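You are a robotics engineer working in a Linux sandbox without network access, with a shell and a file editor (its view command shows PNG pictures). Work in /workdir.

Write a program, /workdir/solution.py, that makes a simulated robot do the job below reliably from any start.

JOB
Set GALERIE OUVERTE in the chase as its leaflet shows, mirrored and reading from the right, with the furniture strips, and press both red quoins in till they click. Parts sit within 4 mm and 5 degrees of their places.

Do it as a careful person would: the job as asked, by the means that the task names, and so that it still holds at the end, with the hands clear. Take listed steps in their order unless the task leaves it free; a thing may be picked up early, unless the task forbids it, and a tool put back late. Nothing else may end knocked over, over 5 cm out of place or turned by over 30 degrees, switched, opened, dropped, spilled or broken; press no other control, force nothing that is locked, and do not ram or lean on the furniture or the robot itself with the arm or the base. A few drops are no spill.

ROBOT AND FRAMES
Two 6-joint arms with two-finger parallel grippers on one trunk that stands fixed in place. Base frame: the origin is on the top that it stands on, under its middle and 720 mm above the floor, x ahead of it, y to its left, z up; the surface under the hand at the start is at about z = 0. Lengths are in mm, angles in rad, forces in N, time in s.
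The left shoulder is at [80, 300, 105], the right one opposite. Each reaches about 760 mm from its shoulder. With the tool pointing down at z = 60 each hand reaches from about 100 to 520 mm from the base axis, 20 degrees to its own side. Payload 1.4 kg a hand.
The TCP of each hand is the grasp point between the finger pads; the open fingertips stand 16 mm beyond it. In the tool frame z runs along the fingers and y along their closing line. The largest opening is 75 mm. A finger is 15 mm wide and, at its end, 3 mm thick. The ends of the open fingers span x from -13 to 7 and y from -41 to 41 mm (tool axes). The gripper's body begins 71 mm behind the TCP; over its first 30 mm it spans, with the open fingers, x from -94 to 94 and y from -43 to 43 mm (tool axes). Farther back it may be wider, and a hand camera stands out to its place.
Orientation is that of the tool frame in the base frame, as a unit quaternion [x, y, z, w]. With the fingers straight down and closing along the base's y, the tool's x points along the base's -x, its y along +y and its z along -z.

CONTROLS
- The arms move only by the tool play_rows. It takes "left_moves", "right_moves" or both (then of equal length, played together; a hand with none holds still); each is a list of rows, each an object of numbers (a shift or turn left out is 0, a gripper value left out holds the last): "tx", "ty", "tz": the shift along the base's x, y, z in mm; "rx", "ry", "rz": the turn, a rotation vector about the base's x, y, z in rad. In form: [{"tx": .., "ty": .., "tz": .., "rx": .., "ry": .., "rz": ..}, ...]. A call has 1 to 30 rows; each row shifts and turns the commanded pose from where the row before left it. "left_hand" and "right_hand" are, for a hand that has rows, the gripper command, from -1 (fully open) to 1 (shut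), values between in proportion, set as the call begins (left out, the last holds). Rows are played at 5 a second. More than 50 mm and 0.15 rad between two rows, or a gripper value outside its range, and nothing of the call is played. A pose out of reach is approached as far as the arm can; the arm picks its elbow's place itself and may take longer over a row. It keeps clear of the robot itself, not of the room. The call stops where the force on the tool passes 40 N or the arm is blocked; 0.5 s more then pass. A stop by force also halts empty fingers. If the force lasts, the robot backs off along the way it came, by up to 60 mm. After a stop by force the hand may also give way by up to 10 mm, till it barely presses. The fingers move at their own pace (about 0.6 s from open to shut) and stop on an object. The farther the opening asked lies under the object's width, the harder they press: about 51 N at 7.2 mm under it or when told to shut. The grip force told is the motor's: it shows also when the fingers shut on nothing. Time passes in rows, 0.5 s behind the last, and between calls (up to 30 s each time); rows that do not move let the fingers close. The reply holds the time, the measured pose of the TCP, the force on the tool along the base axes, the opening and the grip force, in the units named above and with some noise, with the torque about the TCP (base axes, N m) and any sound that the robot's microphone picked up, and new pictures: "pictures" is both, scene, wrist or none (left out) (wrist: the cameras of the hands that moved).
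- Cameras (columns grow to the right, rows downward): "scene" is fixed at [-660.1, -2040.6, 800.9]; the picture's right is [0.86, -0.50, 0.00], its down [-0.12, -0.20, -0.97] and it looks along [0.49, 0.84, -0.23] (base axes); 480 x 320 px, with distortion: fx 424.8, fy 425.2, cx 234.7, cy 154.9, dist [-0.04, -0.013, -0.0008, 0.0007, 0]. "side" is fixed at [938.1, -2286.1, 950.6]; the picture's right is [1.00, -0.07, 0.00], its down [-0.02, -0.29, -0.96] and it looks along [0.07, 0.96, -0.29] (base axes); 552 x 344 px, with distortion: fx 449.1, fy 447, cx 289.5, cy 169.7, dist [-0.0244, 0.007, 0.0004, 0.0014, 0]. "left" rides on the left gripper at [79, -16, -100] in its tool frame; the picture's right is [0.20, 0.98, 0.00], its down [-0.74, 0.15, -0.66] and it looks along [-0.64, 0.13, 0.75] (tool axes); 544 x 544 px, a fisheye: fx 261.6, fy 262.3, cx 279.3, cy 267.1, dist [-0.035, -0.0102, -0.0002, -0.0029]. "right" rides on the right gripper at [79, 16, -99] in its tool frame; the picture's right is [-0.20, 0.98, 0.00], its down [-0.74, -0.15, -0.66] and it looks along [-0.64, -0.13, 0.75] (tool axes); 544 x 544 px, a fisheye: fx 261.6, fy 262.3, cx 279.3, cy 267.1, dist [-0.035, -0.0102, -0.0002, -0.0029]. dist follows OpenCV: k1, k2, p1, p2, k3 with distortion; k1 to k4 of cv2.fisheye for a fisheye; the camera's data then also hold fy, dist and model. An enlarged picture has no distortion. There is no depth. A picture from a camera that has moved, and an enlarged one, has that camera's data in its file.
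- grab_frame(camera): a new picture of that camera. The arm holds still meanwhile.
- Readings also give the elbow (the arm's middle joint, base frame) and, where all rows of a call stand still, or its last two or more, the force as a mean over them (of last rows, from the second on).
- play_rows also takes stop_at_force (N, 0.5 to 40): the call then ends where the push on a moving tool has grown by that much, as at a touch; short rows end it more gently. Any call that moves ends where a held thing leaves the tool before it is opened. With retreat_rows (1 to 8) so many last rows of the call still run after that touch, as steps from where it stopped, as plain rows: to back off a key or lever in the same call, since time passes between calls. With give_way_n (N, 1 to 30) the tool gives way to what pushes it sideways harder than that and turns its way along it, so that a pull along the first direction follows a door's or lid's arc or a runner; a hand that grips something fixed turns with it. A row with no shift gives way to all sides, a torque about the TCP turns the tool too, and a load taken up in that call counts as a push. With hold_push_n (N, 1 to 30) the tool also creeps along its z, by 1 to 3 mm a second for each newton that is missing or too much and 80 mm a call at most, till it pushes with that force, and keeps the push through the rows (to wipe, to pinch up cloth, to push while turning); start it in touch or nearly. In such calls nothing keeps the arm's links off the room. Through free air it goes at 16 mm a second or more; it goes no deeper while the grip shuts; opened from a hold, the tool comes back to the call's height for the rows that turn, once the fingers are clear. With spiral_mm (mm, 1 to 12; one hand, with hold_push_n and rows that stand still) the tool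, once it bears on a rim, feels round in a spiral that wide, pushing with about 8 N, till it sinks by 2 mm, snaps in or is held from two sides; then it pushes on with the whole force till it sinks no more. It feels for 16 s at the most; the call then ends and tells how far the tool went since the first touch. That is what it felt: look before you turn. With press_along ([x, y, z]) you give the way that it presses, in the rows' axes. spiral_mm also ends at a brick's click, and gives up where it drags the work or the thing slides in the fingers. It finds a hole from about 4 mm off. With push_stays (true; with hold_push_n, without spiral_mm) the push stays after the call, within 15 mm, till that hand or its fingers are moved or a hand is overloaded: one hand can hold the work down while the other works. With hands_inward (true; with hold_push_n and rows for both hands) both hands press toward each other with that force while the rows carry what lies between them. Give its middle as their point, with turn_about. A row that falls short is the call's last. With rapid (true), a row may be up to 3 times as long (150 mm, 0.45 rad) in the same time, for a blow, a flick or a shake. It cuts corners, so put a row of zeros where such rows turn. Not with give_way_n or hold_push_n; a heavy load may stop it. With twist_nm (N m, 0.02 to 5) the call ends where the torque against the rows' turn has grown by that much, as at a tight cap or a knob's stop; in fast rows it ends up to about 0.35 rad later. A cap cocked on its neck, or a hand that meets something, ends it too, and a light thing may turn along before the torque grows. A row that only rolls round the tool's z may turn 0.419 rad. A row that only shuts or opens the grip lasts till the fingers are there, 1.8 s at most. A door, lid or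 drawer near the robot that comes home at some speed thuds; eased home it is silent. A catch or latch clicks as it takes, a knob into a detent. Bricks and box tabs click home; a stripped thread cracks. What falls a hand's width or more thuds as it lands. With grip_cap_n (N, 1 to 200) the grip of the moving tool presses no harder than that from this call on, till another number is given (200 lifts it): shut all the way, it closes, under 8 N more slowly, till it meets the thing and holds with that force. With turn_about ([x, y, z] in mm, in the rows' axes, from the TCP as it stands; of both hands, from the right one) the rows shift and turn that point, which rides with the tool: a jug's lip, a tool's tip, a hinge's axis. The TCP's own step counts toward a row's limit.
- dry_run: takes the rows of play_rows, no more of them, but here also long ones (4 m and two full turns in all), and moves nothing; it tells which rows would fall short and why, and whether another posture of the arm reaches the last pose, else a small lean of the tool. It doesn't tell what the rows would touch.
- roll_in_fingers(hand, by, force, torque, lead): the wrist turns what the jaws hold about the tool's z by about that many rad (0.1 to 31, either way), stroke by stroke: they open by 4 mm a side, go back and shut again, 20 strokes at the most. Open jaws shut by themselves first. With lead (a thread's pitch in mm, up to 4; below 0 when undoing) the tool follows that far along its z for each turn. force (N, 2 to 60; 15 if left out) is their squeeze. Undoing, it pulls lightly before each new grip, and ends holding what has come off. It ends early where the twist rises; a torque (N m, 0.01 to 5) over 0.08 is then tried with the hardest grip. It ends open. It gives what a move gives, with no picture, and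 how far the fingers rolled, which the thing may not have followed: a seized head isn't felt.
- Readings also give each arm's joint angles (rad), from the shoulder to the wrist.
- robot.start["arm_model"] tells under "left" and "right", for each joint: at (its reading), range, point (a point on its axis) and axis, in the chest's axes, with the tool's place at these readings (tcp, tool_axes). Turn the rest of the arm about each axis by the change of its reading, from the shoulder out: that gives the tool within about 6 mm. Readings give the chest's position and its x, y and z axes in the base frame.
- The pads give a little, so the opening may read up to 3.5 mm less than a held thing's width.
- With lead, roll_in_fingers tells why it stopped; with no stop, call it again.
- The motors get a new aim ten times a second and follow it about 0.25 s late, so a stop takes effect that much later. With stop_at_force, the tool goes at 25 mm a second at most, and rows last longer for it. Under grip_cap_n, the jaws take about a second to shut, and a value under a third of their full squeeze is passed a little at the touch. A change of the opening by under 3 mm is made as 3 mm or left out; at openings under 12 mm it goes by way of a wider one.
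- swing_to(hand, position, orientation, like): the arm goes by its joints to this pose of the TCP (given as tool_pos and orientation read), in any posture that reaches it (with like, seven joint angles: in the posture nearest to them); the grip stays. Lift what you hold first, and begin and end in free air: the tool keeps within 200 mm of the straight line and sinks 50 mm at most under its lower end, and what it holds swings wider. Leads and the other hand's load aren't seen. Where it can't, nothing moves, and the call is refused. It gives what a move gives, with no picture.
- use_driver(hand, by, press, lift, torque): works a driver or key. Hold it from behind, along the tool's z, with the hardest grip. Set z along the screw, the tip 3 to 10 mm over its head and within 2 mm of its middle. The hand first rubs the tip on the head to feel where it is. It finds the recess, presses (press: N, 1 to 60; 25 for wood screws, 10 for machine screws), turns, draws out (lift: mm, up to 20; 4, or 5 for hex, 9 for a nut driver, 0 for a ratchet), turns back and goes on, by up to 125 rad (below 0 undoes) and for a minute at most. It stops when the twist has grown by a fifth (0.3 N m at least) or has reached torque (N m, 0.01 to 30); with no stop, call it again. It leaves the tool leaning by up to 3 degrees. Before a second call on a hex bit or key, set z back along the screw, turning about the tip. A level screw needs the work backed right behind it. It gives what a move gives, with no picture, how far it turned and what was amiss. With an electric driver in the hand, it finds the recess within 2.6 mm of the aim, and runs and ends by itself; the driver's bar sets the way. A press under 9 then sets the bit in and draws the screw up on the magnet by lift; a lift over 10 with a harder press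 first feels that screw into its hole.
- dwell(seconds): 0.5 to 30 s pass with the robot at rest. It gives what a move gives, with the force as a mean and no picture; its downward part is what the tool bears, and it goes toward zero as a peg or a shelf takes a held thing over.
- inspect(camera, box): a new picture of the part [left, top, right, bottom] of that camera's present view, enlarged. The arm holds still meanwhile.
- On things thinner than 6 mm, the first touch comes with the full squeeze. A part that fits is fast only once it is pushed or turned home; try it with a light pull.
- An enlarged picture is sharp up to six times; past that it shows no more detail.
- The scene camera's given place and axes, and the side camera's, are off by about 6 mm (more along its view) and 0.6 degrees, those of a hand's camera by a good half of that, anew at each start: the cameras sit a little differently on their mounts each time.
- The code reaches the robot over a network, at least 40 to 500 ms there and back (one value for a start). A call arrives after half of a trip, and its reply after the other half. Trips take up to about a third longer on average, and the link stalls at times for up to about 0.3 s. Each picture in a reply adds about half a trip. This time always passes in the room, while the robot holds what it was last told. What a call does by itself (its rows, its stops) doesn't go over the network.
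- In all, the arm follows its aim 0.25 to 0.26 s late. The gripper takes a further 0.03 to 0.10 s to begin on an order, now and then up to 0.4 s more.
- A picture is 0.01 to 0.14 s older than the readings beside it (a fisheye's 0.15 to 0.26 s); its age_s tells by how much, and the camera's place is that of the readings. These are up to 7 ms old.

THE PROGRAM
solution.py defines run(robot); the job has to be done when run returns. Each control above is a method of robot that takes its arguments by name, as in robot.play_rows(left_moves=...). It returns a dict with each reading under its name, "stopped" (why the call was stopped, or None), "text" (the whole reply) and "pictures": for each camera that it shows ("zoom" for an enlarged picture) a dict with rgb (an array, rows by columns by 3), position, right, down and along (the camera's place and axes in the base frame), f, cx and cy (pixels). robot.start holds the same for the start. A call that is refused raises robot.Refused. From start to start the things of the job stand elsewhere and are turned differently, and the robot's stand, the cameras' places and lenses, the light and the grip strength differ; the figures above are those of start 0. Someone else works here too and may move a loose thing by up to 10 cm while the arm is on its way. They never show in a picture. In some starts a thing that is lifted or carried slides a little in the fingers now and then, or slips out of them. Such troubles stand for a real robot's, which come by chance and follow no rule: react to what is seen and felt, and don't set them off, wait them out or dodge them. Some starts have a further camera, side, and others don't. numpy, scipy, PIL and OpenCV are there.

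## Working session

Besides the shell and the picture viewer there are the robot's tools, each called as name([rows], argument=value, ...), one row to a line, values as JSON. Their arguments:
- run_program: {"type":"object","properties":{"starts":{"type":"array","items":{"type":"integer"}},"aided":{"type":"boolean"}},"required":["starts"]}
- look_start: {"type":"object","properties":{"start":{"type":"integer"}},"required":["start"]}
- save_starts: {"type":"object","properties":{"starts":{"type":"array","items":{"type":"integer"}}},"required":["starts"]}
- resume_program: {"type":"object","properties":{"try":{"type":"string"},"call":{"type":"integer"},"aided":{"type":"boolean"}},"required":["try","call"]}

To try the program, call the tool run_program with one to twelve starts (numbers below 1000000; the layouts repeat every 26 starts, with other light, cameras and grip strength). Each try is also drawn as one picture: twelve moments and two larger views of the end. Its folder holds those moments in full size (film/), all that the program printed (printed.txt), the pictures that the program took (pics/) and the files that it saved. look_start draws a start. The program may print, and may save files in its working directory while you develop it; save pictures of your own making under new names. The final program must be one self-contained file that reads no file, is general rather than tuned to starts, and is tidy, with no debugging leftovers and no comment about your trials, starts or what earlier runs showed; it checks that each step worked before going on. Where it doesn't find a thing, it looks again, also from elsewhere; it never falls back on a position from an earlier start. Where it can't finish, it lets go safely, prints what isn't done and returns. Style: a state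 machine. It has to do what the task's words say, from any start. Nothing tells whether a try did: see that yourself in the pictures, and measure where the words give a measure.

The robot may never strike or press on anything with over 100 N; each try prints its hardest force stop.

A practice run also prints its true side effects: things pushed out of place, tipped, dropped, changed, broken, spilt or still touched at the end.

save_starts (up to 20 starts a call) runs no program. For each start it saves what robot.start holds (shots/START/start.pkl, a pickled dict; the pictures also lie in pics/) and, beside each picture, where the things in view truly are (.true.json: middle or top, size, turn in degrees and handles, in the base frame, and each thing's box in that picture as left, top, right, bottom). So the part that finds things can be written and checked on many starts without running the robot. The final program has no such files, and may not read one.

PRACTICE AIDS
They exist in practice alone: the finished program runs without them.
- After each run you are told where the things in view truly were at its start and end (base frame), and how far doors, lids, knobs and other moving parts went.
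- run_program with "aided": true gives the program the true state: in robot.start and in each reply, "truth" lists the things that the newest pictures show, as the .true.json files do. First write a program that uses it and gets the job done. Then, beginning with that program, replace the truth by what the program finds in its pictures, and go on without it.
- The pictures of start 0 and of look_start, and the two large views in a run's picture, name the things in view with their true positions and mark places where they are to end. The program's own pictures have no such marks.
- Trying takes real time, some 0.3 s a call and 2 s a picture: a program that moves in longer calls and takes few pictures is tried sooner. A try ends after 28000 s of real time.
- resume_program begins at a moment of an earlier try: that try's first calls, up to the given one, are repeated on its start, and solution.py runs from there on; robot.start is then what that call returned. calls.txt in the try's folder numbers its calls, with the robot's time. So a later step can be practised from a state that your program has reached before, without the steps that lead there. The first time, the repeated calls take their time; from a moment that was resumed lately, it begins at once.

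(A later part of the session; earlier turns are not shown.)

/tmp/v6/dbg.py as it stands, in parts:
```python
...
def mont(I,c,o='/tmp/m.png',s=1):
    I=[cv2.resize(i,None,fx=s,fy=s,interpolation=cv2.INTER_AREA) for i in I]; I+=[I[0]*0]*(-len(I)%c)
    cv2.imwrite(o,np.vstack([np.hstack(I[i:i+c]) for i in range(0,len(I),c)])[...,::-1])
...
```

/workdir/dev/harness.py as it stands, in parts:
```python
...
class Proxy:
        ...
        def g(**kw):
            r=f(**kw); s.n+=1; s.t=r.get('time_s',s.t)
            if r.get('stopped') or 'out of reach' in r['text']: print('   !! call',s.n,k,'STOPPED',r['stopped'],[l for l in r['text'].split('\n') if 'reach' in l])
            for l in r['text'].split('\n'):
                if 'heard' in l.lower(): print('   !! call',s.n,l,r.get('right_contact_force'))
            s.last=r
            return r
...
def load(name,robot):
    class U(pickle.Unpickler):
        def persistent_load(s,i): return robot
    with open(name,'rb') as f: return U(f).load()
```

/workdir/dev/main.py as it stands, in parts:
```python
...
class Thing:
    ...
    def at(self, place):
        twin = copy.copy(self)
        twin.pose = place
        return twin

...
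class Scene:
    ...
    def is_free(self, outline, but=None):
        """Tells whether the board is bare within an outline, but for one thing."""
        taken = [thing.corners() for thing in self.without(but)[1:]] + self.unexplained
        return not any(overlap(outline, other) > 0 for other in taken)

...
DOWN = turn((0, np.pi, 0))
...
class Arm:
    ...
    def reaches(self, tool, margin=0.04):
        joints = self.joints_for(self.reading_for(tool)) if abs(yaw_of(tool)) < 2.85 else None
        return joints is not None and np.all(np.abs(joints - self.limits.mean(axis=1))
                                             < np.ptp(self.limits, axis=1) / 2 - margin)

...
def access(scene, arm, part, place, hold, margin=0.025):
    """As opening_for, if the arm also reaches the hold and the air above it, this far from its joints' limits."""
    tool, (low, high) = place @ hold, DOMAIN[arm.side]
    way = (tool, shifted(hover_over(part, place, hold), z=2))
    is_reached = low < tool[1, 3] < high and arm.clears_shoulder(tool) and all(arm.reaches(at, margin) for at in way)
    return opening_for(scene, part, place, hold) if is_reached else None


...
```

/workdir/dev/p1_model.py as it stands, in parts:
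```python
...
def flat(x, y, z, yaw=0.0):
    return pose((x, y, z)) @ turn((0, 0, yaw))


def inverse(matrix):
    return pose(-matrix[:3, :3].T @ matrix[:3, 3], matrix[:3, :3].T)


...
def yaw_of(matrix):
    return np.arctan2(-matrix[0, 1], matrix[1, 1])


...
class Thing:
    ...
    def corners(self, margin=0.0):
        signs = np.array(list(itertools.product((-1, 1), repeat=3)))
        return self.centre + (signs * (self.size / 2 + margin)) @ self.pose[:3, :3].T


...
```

View /tmp/m.png

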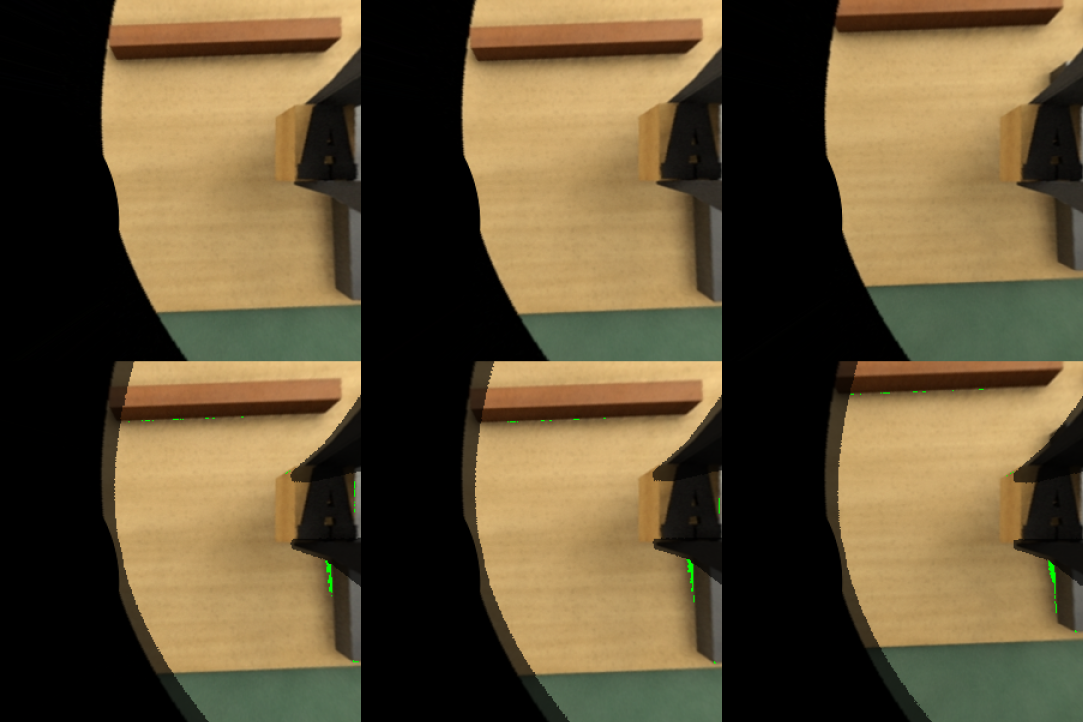

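```bash
cd /workdir/dev; awk '/== PICK c54/,/== PICK c59/' ../runs/032_start41004/log.txt | cut -c1-170 | head -50; python3 - <<'EOF'
from harness import *
from dbg import *
import glob
print(open('harness.py').read()[:1500])
for n in (564,569):
    d=pickle.load(open('../runs/032_start41004/l%03d.pkl'%n,'rb')); print(n,d['joints'],d['read'][:3,3],np.degrees(yaw_of(d['read'])))
mont([cv2.imread('../runs/032_start41004/v%d.jpg'%n)[...,::-1] for n in (564,569)],2,s=0.6)
EOF
```

```text
== PICK c548 t830 ('long strip', 16)
    travel c549(1) r err [ 0.8  0.2  0.9 -0.2 -0.2  0.3] aim-rd [-0.7 -0.2 -0.8] F [ 0.4  0.1 -0.9] w 0.0
    travel c550(1) l err [ 0.8  0.7  2.3 -0.1 -0.5  0.3] aim-rd [-0.7 -0.7 -2. ] F [ 6.7 -3.6  1.5] w 39.2
  look c551 n 552 0.83 innov [ 0.9  0.8 -0.6  0.   0.2  0.2] 0.3s low: []
     unsure long strip [147.25   0.74   0.73] [-0.3  1.6 -0.   0.   0.  -0.1]
    creep  c553(2) l err [ 0.5  0.2 -0.1 -0.  -0.2  0.3] aim-rd [-0.6 -0.2 -5. ] F [-0.1  0.9  1.3] w 39.2
== PUT_ASIDE c554 t840 ('long strip', 16)
    travel c556(1) l err [ 0.5  0.5 -0.6  0.3  0.2 -0.3] aim-rd [-0.4 -0.4  0.6] F [-0.9  0.3 -1.4] w 15.8
  look c557 n 1244 0.88 innov [ 0.8  0.8  0.1 -0.  -0.1  0.1] 0.7s low: ['short strip 41 0.39', 'A 35 0.57']
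     held long strip [150.33   0.84   0.83] [-0.9  0.7  4.   1.7 -0.2  0.1]
    creep  c558(1) l err [-0.5 -0.1  0.5 -0.1  0.4 -0.4] aim-rd [ 0.5  0.1 -0.5] F [ 1.1 -1.1 -0.2] w 15.8
== CHOOSE c560 t850 
   route right long strip [370.  41.] toolyaw 135 open 39 lean -0.00 tilt 0.0>0.0 chase 0.0s
== PICK c560 t850 ('long strip', 16)
    travel c562(2) l err [ 1.1  0.1  1.5  0.7  0.1 -0.2] aim-rd [-0.9 -0.1 -1.3] F [ 0.6 -1.3 -0.2] w 28.8
    travel c563(1) r err [ 0.6  0.2  4.1  0.6 -0.3 -0.2] aim-rd [-0.6 -0.2 -3.7] F [5.1 7.1 3.4] w 38.9
  look c564 n 869 0.89 innov [ 0.2 -0.9 -0.2 -0.1  0.1  0. ] 0.4s low: []
     unsure long strip [132.62   0.99   0.99] [-0.6 -2.  -0.  -0.  -0.   0.8]
    creep  c565(1) r err [ 0.2 -1.3  0.7 -0.3  0.2 -0.3] aim-rd [-0.2  1.3 -0.6] F [1.6 2.8 0.8] w 38.9
== SET c566 t860 ('long strip', 16)
    travel c568(2) r err [31.1 29.8 10.3  7.2 -7.9  0.1] aim-rd [-27.5 -26.4 -10.3] F [5.1 3.6 2.2] w 15.8
  look c569 n 1240 0.83 innov [ 2.7 -0.6  1.   0.3 -0.5 -0.3] 2.7s low: ['V 43 0.39', 'E 44 0.27', 'R 30 0.49']
     held long strip [59.77  0.61  0.56] [-2.6  1.8  4.3 -0.1  4.8 -1.1]
    creep  c575(6) r err [28.8 20.1  9.9  4.8 -7.1 -0.2] aim-rd [-35.6 -27.  -17.8] F [5.6 4.6 6.1] w 15.8
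    creep  c581(6) r err [32.  20.8 17.4  5.4 -8.3 -0.3] aim-rd [-38.8 -27.5 -25.4] F [ 5.3  1.7 10. ] w 15.8
SET: the long strip meets something on its way down
== RECOVER c581 t880 ('long strip', 16)
== PUT_ASIDE c581 t880 ('long strip', 16)
    travel c583(1) r err [-4.7 -2.4  0.7 -0.   0.7  0.2] aim-rd [ 4.2  2.2 -0.5] F [-3.1 -1.6 -2.5] w 15.8
  look c584 n 1328 0.76 innov [ 0.3  1.  -0.9  0.   0.1  0.2] 0.7s low: ['R 65 0.56', 'T 62 0.40', 'E 70 0.17']
     held long strip [95.56  0.76  0.74] [-0.2 -0.2 -0.  -0.   0.  -0. ]
    creep  c590(6) r err [-3.1 -1.   3.6 -0.2  0.4  0. ] aim-rd [ 10.1   4.4 -10.5] F [-1.1 -1.   3.6] w 15.8
== CHOOSE c592 t895 
== INSPECT c592 t895 ('long strip', 16)
    travel c594(2) r err [-2.1 -0.6  0.6  0.7  0.8  0.7] aim-rd [ 1.8  0.6 -0.5] F [2.  0.8 0.8] w 74.9
  look c595 n 2024 0.81 innov [-0.3 -0.8 -0.   0.   0.   0.4] 2.0s low: ['A 69 0.58', 'T 68 0.38', 'E 97 0.22']
== CHOOSE c595 t900 
== CHECK c595 t900 ('E', 15)
    travel c596(1) r err [-1.4 -2.8  0.7  0.5  0.5 -0.5] aim-rd [ 1.2  2.5 -0.6] F [-0.8 -2.7 -1.4] w 74.9
  look c597 n 1862 0.83 innov [ 0.5 -0.3  0.2 -0.2  0.  -0.4] 1.8s low: ['T 75 0.33', 'E 92 0.27']
     unsure E [92.13  0.27  0.09] [0. 0. 0. 0. 0. 0.]
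== CHOOSE c597 t904 
   route right E [258. -45.] toolyaw 93 open 56 lean -0.00 tilt 0.0>0.0 chase 0.0s
== PICK c597 t904 ('E', 15)
import sys,pickle,time,os
sys.path.insert(0,'/workdir/dev')
import numpy as np, cv2
class Proxy:
    """counts calls, keeps a log"""
    def __init__(s,robot,n=0): s._r=robot; s.n=n; s.start=robot.start; s.Refused=robot.Refused; s.t=robot.start.get('time_s',0)
    def __getattr__(s,k):
        f=getattr(s._r,k)
        def g(**kw):
            r=f(**kw); s.n+=1; s.t=r.get('time_s',s.t)
            if r.get('stopped') or 'out of reach' in r['text']: print('   !! call',s.n,k,'STOPPED',r['stopped'],[l for l in r['text'].split('\n') if 'reach' in l])
            for l in r['text'].split('\n'):
                if 'heard' in l.lower(): print('   !! call',s.n,l,r.get('right_contact_force'))
            s.last=r
            return r
        return g
def dump(obj,name,robot):
    class P(pickle.Pickler):
        def persistent_id(s,o): return 'robot' if o is robot else None
    with open(name,'wb') as f: P(f).dump(obj)
def load(name,robot):
    class U(pickle.Unpickler):
        def persistent_load(s,i): return robot
    with open(name,'rb') as f: return U(f).load()

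564 [ 0.94  0.79  0.93  1.38  1.57 -1.41] [365.3  48.4  72.7] 134.55472547142696
569 [ 0.9   0.06  1.95  0.93  1.59 -0.72] [272.1 -86.6  78.7] 91.99378640342437
```

View /tmp/m.png

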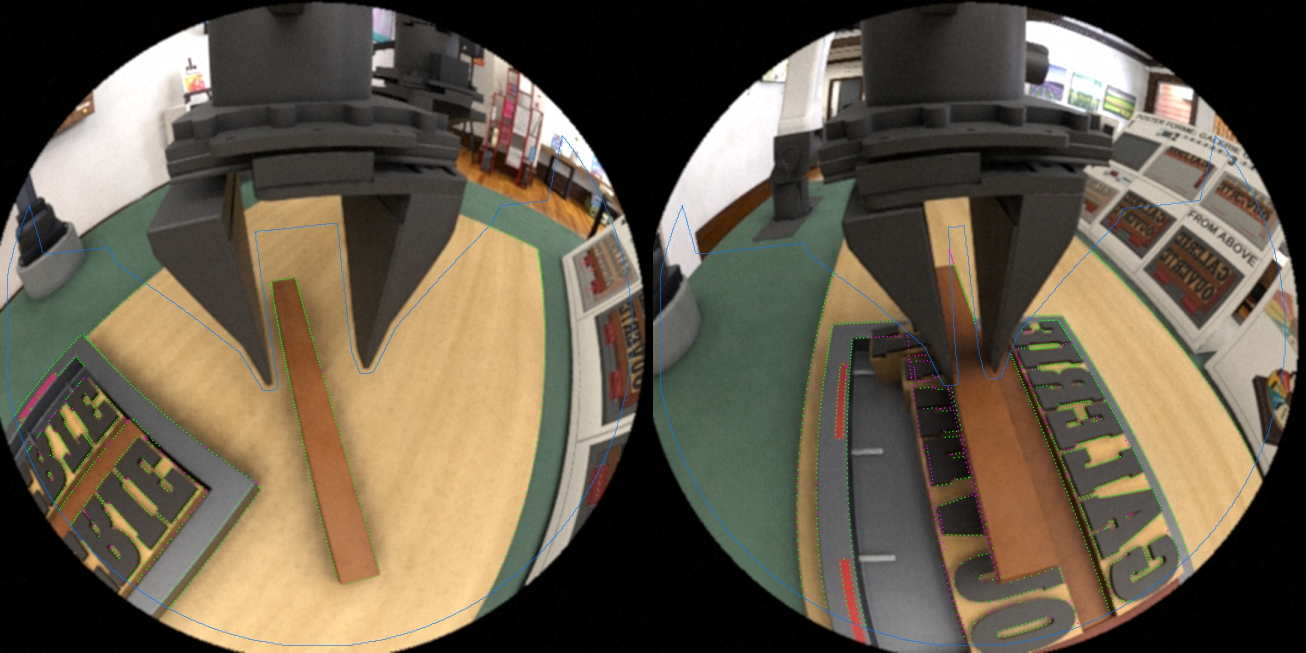

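```bash
cd /workdir/dev; python3 - <<'EOF'
from harness import *
from dbg import *
for n in (106,120,136):
    job,st,_=load('../runs/032_start41004/ck%d_RECOVER.pkl'%n,None); a=job.arm; g=job.route.goal
    print(g[:2,3].round(),job.scene.is_free(a.held.at(g).corners(15)),access(job.scene,a,a.held,g,inverse(a.grip),0),[(p.mean(0).round(),len(p)//9) for p in job.scene.unexplained])
a=job.arms['right']
for r in (150,200,250,300,350,400,420,430,440,450,460):
    p=a.pivots[0,:2]+r*np.array([.65,.76])
    print(r,max([z for z in range(30,200,4) if a.reaches(flat(*p,z,1.5)@DOWN,0.025)],default=0),end='; ')
EOF
```

```text
[320.  39.] True None []
[320.  39.] True None []
[295.  38.] True None []
150 166; 200 174; 250 178; 300 170; 350 150; 400 118; 420 102; 430 90; 440 78; 450 66; 460 50; 
```

```bash
cd /workdir; ls dev; wc -l dev/main.py dev/p*.py; cat solution.py
```

```text
__pycache__
above.png
build.sh
calib.py
calposes.pkl
calposes2.pkl
crops.py
dbg.py
dig.sh
dig2.sh
dig3.sh
exp.py
glyph.pkl
glyph_extract.py
glyph_hand.py
glyphs.txt
harness.py
inj.py
k.py
k2.py
kin.py
lf.py
main.py
main_v1.py
main_v3.py
main_v4.py
main_v5.py
main_v6.py
main_v7.py
main_v8.py
mont.py
p1_model.py
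p2_vision.py
p2b_detect.py
p3_arm.py
p4_job.py
stub.py
sub.py
t_18.py
t_19.py
t_b.py
t_b2.py
t_blob.py
t_c.py
t_col.py
t_det.py
t_e.py
t_edges.py
t_fall.py
t_fall2.py
t_fall3.py
t_fit.py
t_gone.py
t_grip.py
t_id.py
t_id2.py
t_id3.py
t_id3b.py
t_m.py
t_mm.py
t_plan.py
t_plan2.py
t_share.py
t_st.py
t_survey.py
v5
v6
vis0.py
wrap.py
x1.py
x2.py
x3.py
x4.py
  1821 dev/main.py
   309 dev/p1_model.py
   232 dev/p2_vision.py
   293 dev/p2b_detect.py
   204 dev/p3_arm.py
   756 dev/p4_job.py
  3615 total
import sys
sys.path.insert(0,'/workdir/dev')
import wrap
def run(robot): wrap.run(robot)
```

```bash
cd /workdir/dev; cat p3_arm.py
```

```text
# ---------------------------------------------------------------------------- the arms

DOWN = turn((0, np.pi, 0))
ROW_KEYS = ("tx", "ty", "tz", "rx", "ry", "rz")
FULL_OPENING = 75.0


def shifted(matrix, x=0.0, y=0.0, z=0.0):
    return pose((x, y, z)) @ matrix


def between(start, end, share):
    """A tool pose on the straight way from start to end, whose yaw never passes half a turn."""
    yaws = np.array([yaw_of(start), yaw_of(end)])
    leans = [difference(turn((0, 0, -yaw)) @ tool, DOWN)[3:] for yaw, tool in zip(yaws, (start, end))]
    weights = np.array([1 - share, share])
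    position = weights @ (start[:3, 3], end[:3, 3])
    return flat(*position, weights @ yaws) @ turn(weights @ leans) @ DOWN


class Arm:
    """An arm that is moved by its tool's true pose.

    How far the readings are off that pose is learnt from the hand camera's pictures, as offsets
    of the joints, the base and the tool.
    """

    def __init__(self, robot, side):
        self.robot, self.side = robot, side
        model = robot.start["arm_model"][side]
        self.real_joints = np.flatnonzero(np.any(model["axis"], axis=1))
        self.rest, self.limits, pivots, axes = (np.array(model[key], float)[self.real_joints]
                                                for key in ("at", "range", "point", "axis"))
        chest = pose(robot.start["chest position"], np.array(robot.start["chest axes"]).T)
        self.pivots = apply(chest, pivots)
        self.axes = axes @ chest[:3, :3].T / np.linalg.norm(axes, axis=1)[:, None]
        self.rest_tool = chest @ pose(model["tcp"], Rotation.from_matrix(np.array(model["tool_axes"]).T).as_matrix())
        self.has_clicked = False
        self.take(robot.start)
        self.unlearn()
        self.aim, self.unsure_of_aim = self.read, 0.3
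        self.held, self.grip, self.width = None, None, 0.0
        self.given_mount = inverse(self.read) @ camera_pose(robot.start["pictures"][side])
        self.mount, self.mounts = self.given_mount, []
        self.view_in(robot.start["pictures"][side])

    def take(self, reply):
        rotation = Rotation.from_quat(reply[self.side + "_orientation"]).as_matrix()
        self.read = pose(reply[self.side + "_tool_pos"], rotation)
        self.joints = np.array(reply[self.side + "_joint angles"])[self.real_joints]
        self.opening = reply[self.side + "_grip_width"]
        self.force = np.array(reply[self.side + "_contact_force"])
        self.has_clicked |= any(sound in str(reply.get("heard")) for sound in ("snap", "click"))
        self.reply = reply

    def has_lost_hold(self):
        return self.held is not None and self.opening < self.width - 5

    def view_in(self, picture):
        """The view in a new picture.  The first few with open fingers also tell where the camera sits."""
        if self.opening > FULL_OPENING - 1 and len(self.mounts) < 5:
            view = View(picture, self.tool @ self.mount, self.mount, self.opening)
            self.mounts.append(mount_by_fingers(view, self.given_mount, self.opening)[:3, 3])
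            self.mount = pose(np.median(self.mounts, axis=0), self.given_mount[:3, :3])
        return View(picture, self.tool @ self.mount, self.mount, self.opening)

    # ---- kinematics

    def forward(self, joints):
        """The tool's pose at these joint angles, and how it moves with each of them."""
        frame, lines = np.eye(4), []
        turns = Rotation.from_rotvec(self.axes * (joints - self.rest)[:, None]).as_matrix()
        for pivot, axis, rotation in zip(self.pivots, self.axes, turns):
            lines.append((apply(frame, pivot), frame[:3, :3] @ axis))
            frame = frame @ pose(pivot - rotation @ pivot, rotation)
        tool = frame @ self.rest_tool
        pivots, axes = np.array(lines).transpose(1, 0, 2)
        return tool, np.c_[np.cross(axes, tool[:3, 3] - pivots), axes].T

    def joints_for(self, tool):
        """The joint angles for this reading of the tool's pose, or None beyond the arm's length."""
        joints = self.rest.copy()
        joints[0] = np.arctan2(*(tool[:3, 3] - self.pivots[0])[1::-1])
        joints[5] = joints[0] - yaw_of(tool)
        for _ in range(15):
            reached, jacobian = self.forward(joints)
            step = np.linalg.lstsq(jacobian, difference(tool, reached), rcond=None)[0]
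            joints = joints + step / max(1.0, np.abs(step).max() / 0.4)
            if np.abs(step).max() < 1e-3:
                return joints
        return None

    def reaches(self, tool, margin=0.04):
        joints = self.joints_for(self.reading_for(tool)) if abs(yaw_of(tool)) < 2.85 else None
        return joints is not None and np.all(np.abs(joints - self.limits.mean(axis=1))
                                             < np.ptp(self.limits, axis=1) / 2 - margin)

    def clears_shoulder(self, tool):
        """Tells whether the hand's body and camera keep off the arm's own foot."""
        foot = apply(inverse(tool), (*self.pivots[0, :2], tool[2, 3] + 80))
        return length(np.maximum(np.abs(foot[:2]) - (100, 45), 0)) > 48

    # ---- readings and truth

    def _influence(self, joints):
        tool, jacobian = self.forward(joints)
        of_base = np.eye(6)
        of_base[:3, 3:] = np.cross(np.eye(3), tool[:3, 3] - self.pivots[0]).T
        return np.c_[jacobian, jacobian * jacobian[2] / 300, jacobian * (joints - self.rest),
                     of_base, np.kron(np.eye(2), tool[:3, :3])]

    def error_at(self, joints):
        nearness = np.exp(-np.sum((joints - self.seen_at) ** 2) / 0.5)
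        return self._influence(joints) @ self.offsets + nearness * self.remainder

    def unlearn(self):
        spread = np.r_[[0.03] * 6, [0.012] * 6, [0.004] * 6, 8, 8, 5, 0.01, 0.01, 0.02, 2, 2, 2, 0.01, 0.01, 0.01]
        self.offsets, self.doubt = np.zeros(len(spread)), np.diag(spread ** 2)
        self.seen_at, self.remainder = self.joints, np.zeros(6)

    def learn(self, tool):
        """Takes in where a picture has shown the tool to be."""
        error, influence = difference(tool, self.read), self._influence(self.joints)
        noise = np.diag(np.array([0.8, 0.8, 0.6, 0.007, 0.007, 0.007]) ** 2)
        gain = np.linalg.solve(influence @ self.doubt @ influence.T + noise, influence @ self.doubt).T
        self.offsets = self.offsets + gain @ (error - influence @ self.offsets)
        self.doubt = self.doubt - gain @ influence @ self.doubt
        self.seen_at, self.remainder = self.joints, error - influence @ self.offsets

    @property
    def tool(self):
        return nudged(self.read, self.error_at(self.joints))

    def reading_for(self, tool):
        reading = tool
        for _ in range(2):
            joints = self.joints_for(reading)
            reading = nudged(tool, -self.error_at(self.joints if joints is None else joints))
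        return reading

    # ---- moving

    def play(self, aims, opening=None, **options):
        """Plays one row for each commanded pose; tells whether they all ran."""
        for first in range(0, len(aims), 30):
            batch = aims[first:first + 30]
            rows = [dict(zip(ROW_KEYS, difference(aim, before).tolist()))
                    for before, aim in zip([self.aim] + batch, batch)]
            if opening is not None:
                options[self.side + "_hand"] = float(np.clip(1 - 2 * opening / FULL_OPENING, -1, 1))
            self.take(self.robot.play_rows(**{self.side + "_moves": rows}, **options))
            if self.held is not None:
                self.held.pose = self.tool @ self.grip
            if self.reply["stopped"] or "out of reach" in self.reply["text"]:
                self.aim, self.unsure_of_aim = self.read, 1.0
                return False
            self.aim = batch[-1]
        return True

    def move(self, tool, pace=40.0, opening=None, **options):
        """Goes straight to a pose, by at most about pace mm a row, and slows down toward its end."""
        start, goal = self.aim, self.reading_for(tool)
        way = [between(start, goal, share) for share in np.linspace(0, 1, 9)]
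        steps = np.array([difference(after, before) for before, after in zip(way, way[1:])])
        rows = np.maximum(np.linalg.norm(steps[:, :3], axis=1) / pace, np.linalg.norm(steps[:, 3:], axis=1) / 0.135)
        count = max(int(np.ceil(rows.max() * len(steps))), 1)
        shares = np.minimum(np.r_[np.arange(1, count), count - 0.3, count, count] / count, 1)
        return self.play([between(start, goal, share) for share in shares], opening, **options)

    def fly(self, tool, pace=40.0, opening=None):
        """A move through free air, after which the distance to the command is the arm's sag.

        Where a joint comes to its end on the way, the move goes on from as far as the arm has got.
        """
        for _ in range(30):
            before = self.read
            if self.move(tool, pace, opening):
                break
            if self.reply["stopped"] or length(difference(self.read, before) * (1, 1, 1, 100, 100, 100)) < 4:
                return False
        else:
            return False
        self.aim = nudged(self.aim, self.unsure_of_aim * difference(self.read, self.aim))
        self.unsure_of_aim = max(self.unsure_of_aim / (1 + self.unsure_of_aim), 0.12)
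        return True

    def settle(self, tool, tolerance):
        """Makes up for the joints' friction by commanding a little beyond the pose, along the axes that need it."""
        goal, most = self.reading_for(tool), np.array([7, 7, 7, 0.03, 0.03, 0.03])
        tolerance = np.r_[tolerance, 0.012, 0.012, 0.012]
        for share in (1.0, 0.7, 0.7, 0.7, 0.7):
            missing = difference(tool, self.tool)
            if np.all(np.abs(missing) < tolerance):
                break
            missing[np.abs(missing) < 0.4 * tolerance] = 0
            beyond = np.clip(difference(self.aim, goal) + share * missing, -most, most)
            if not self.play([nudged(goal, beyond)] * 2):
                return False
        return True

    def set_fingers(self, opening):
        return self.play([self.aim], opening)
```

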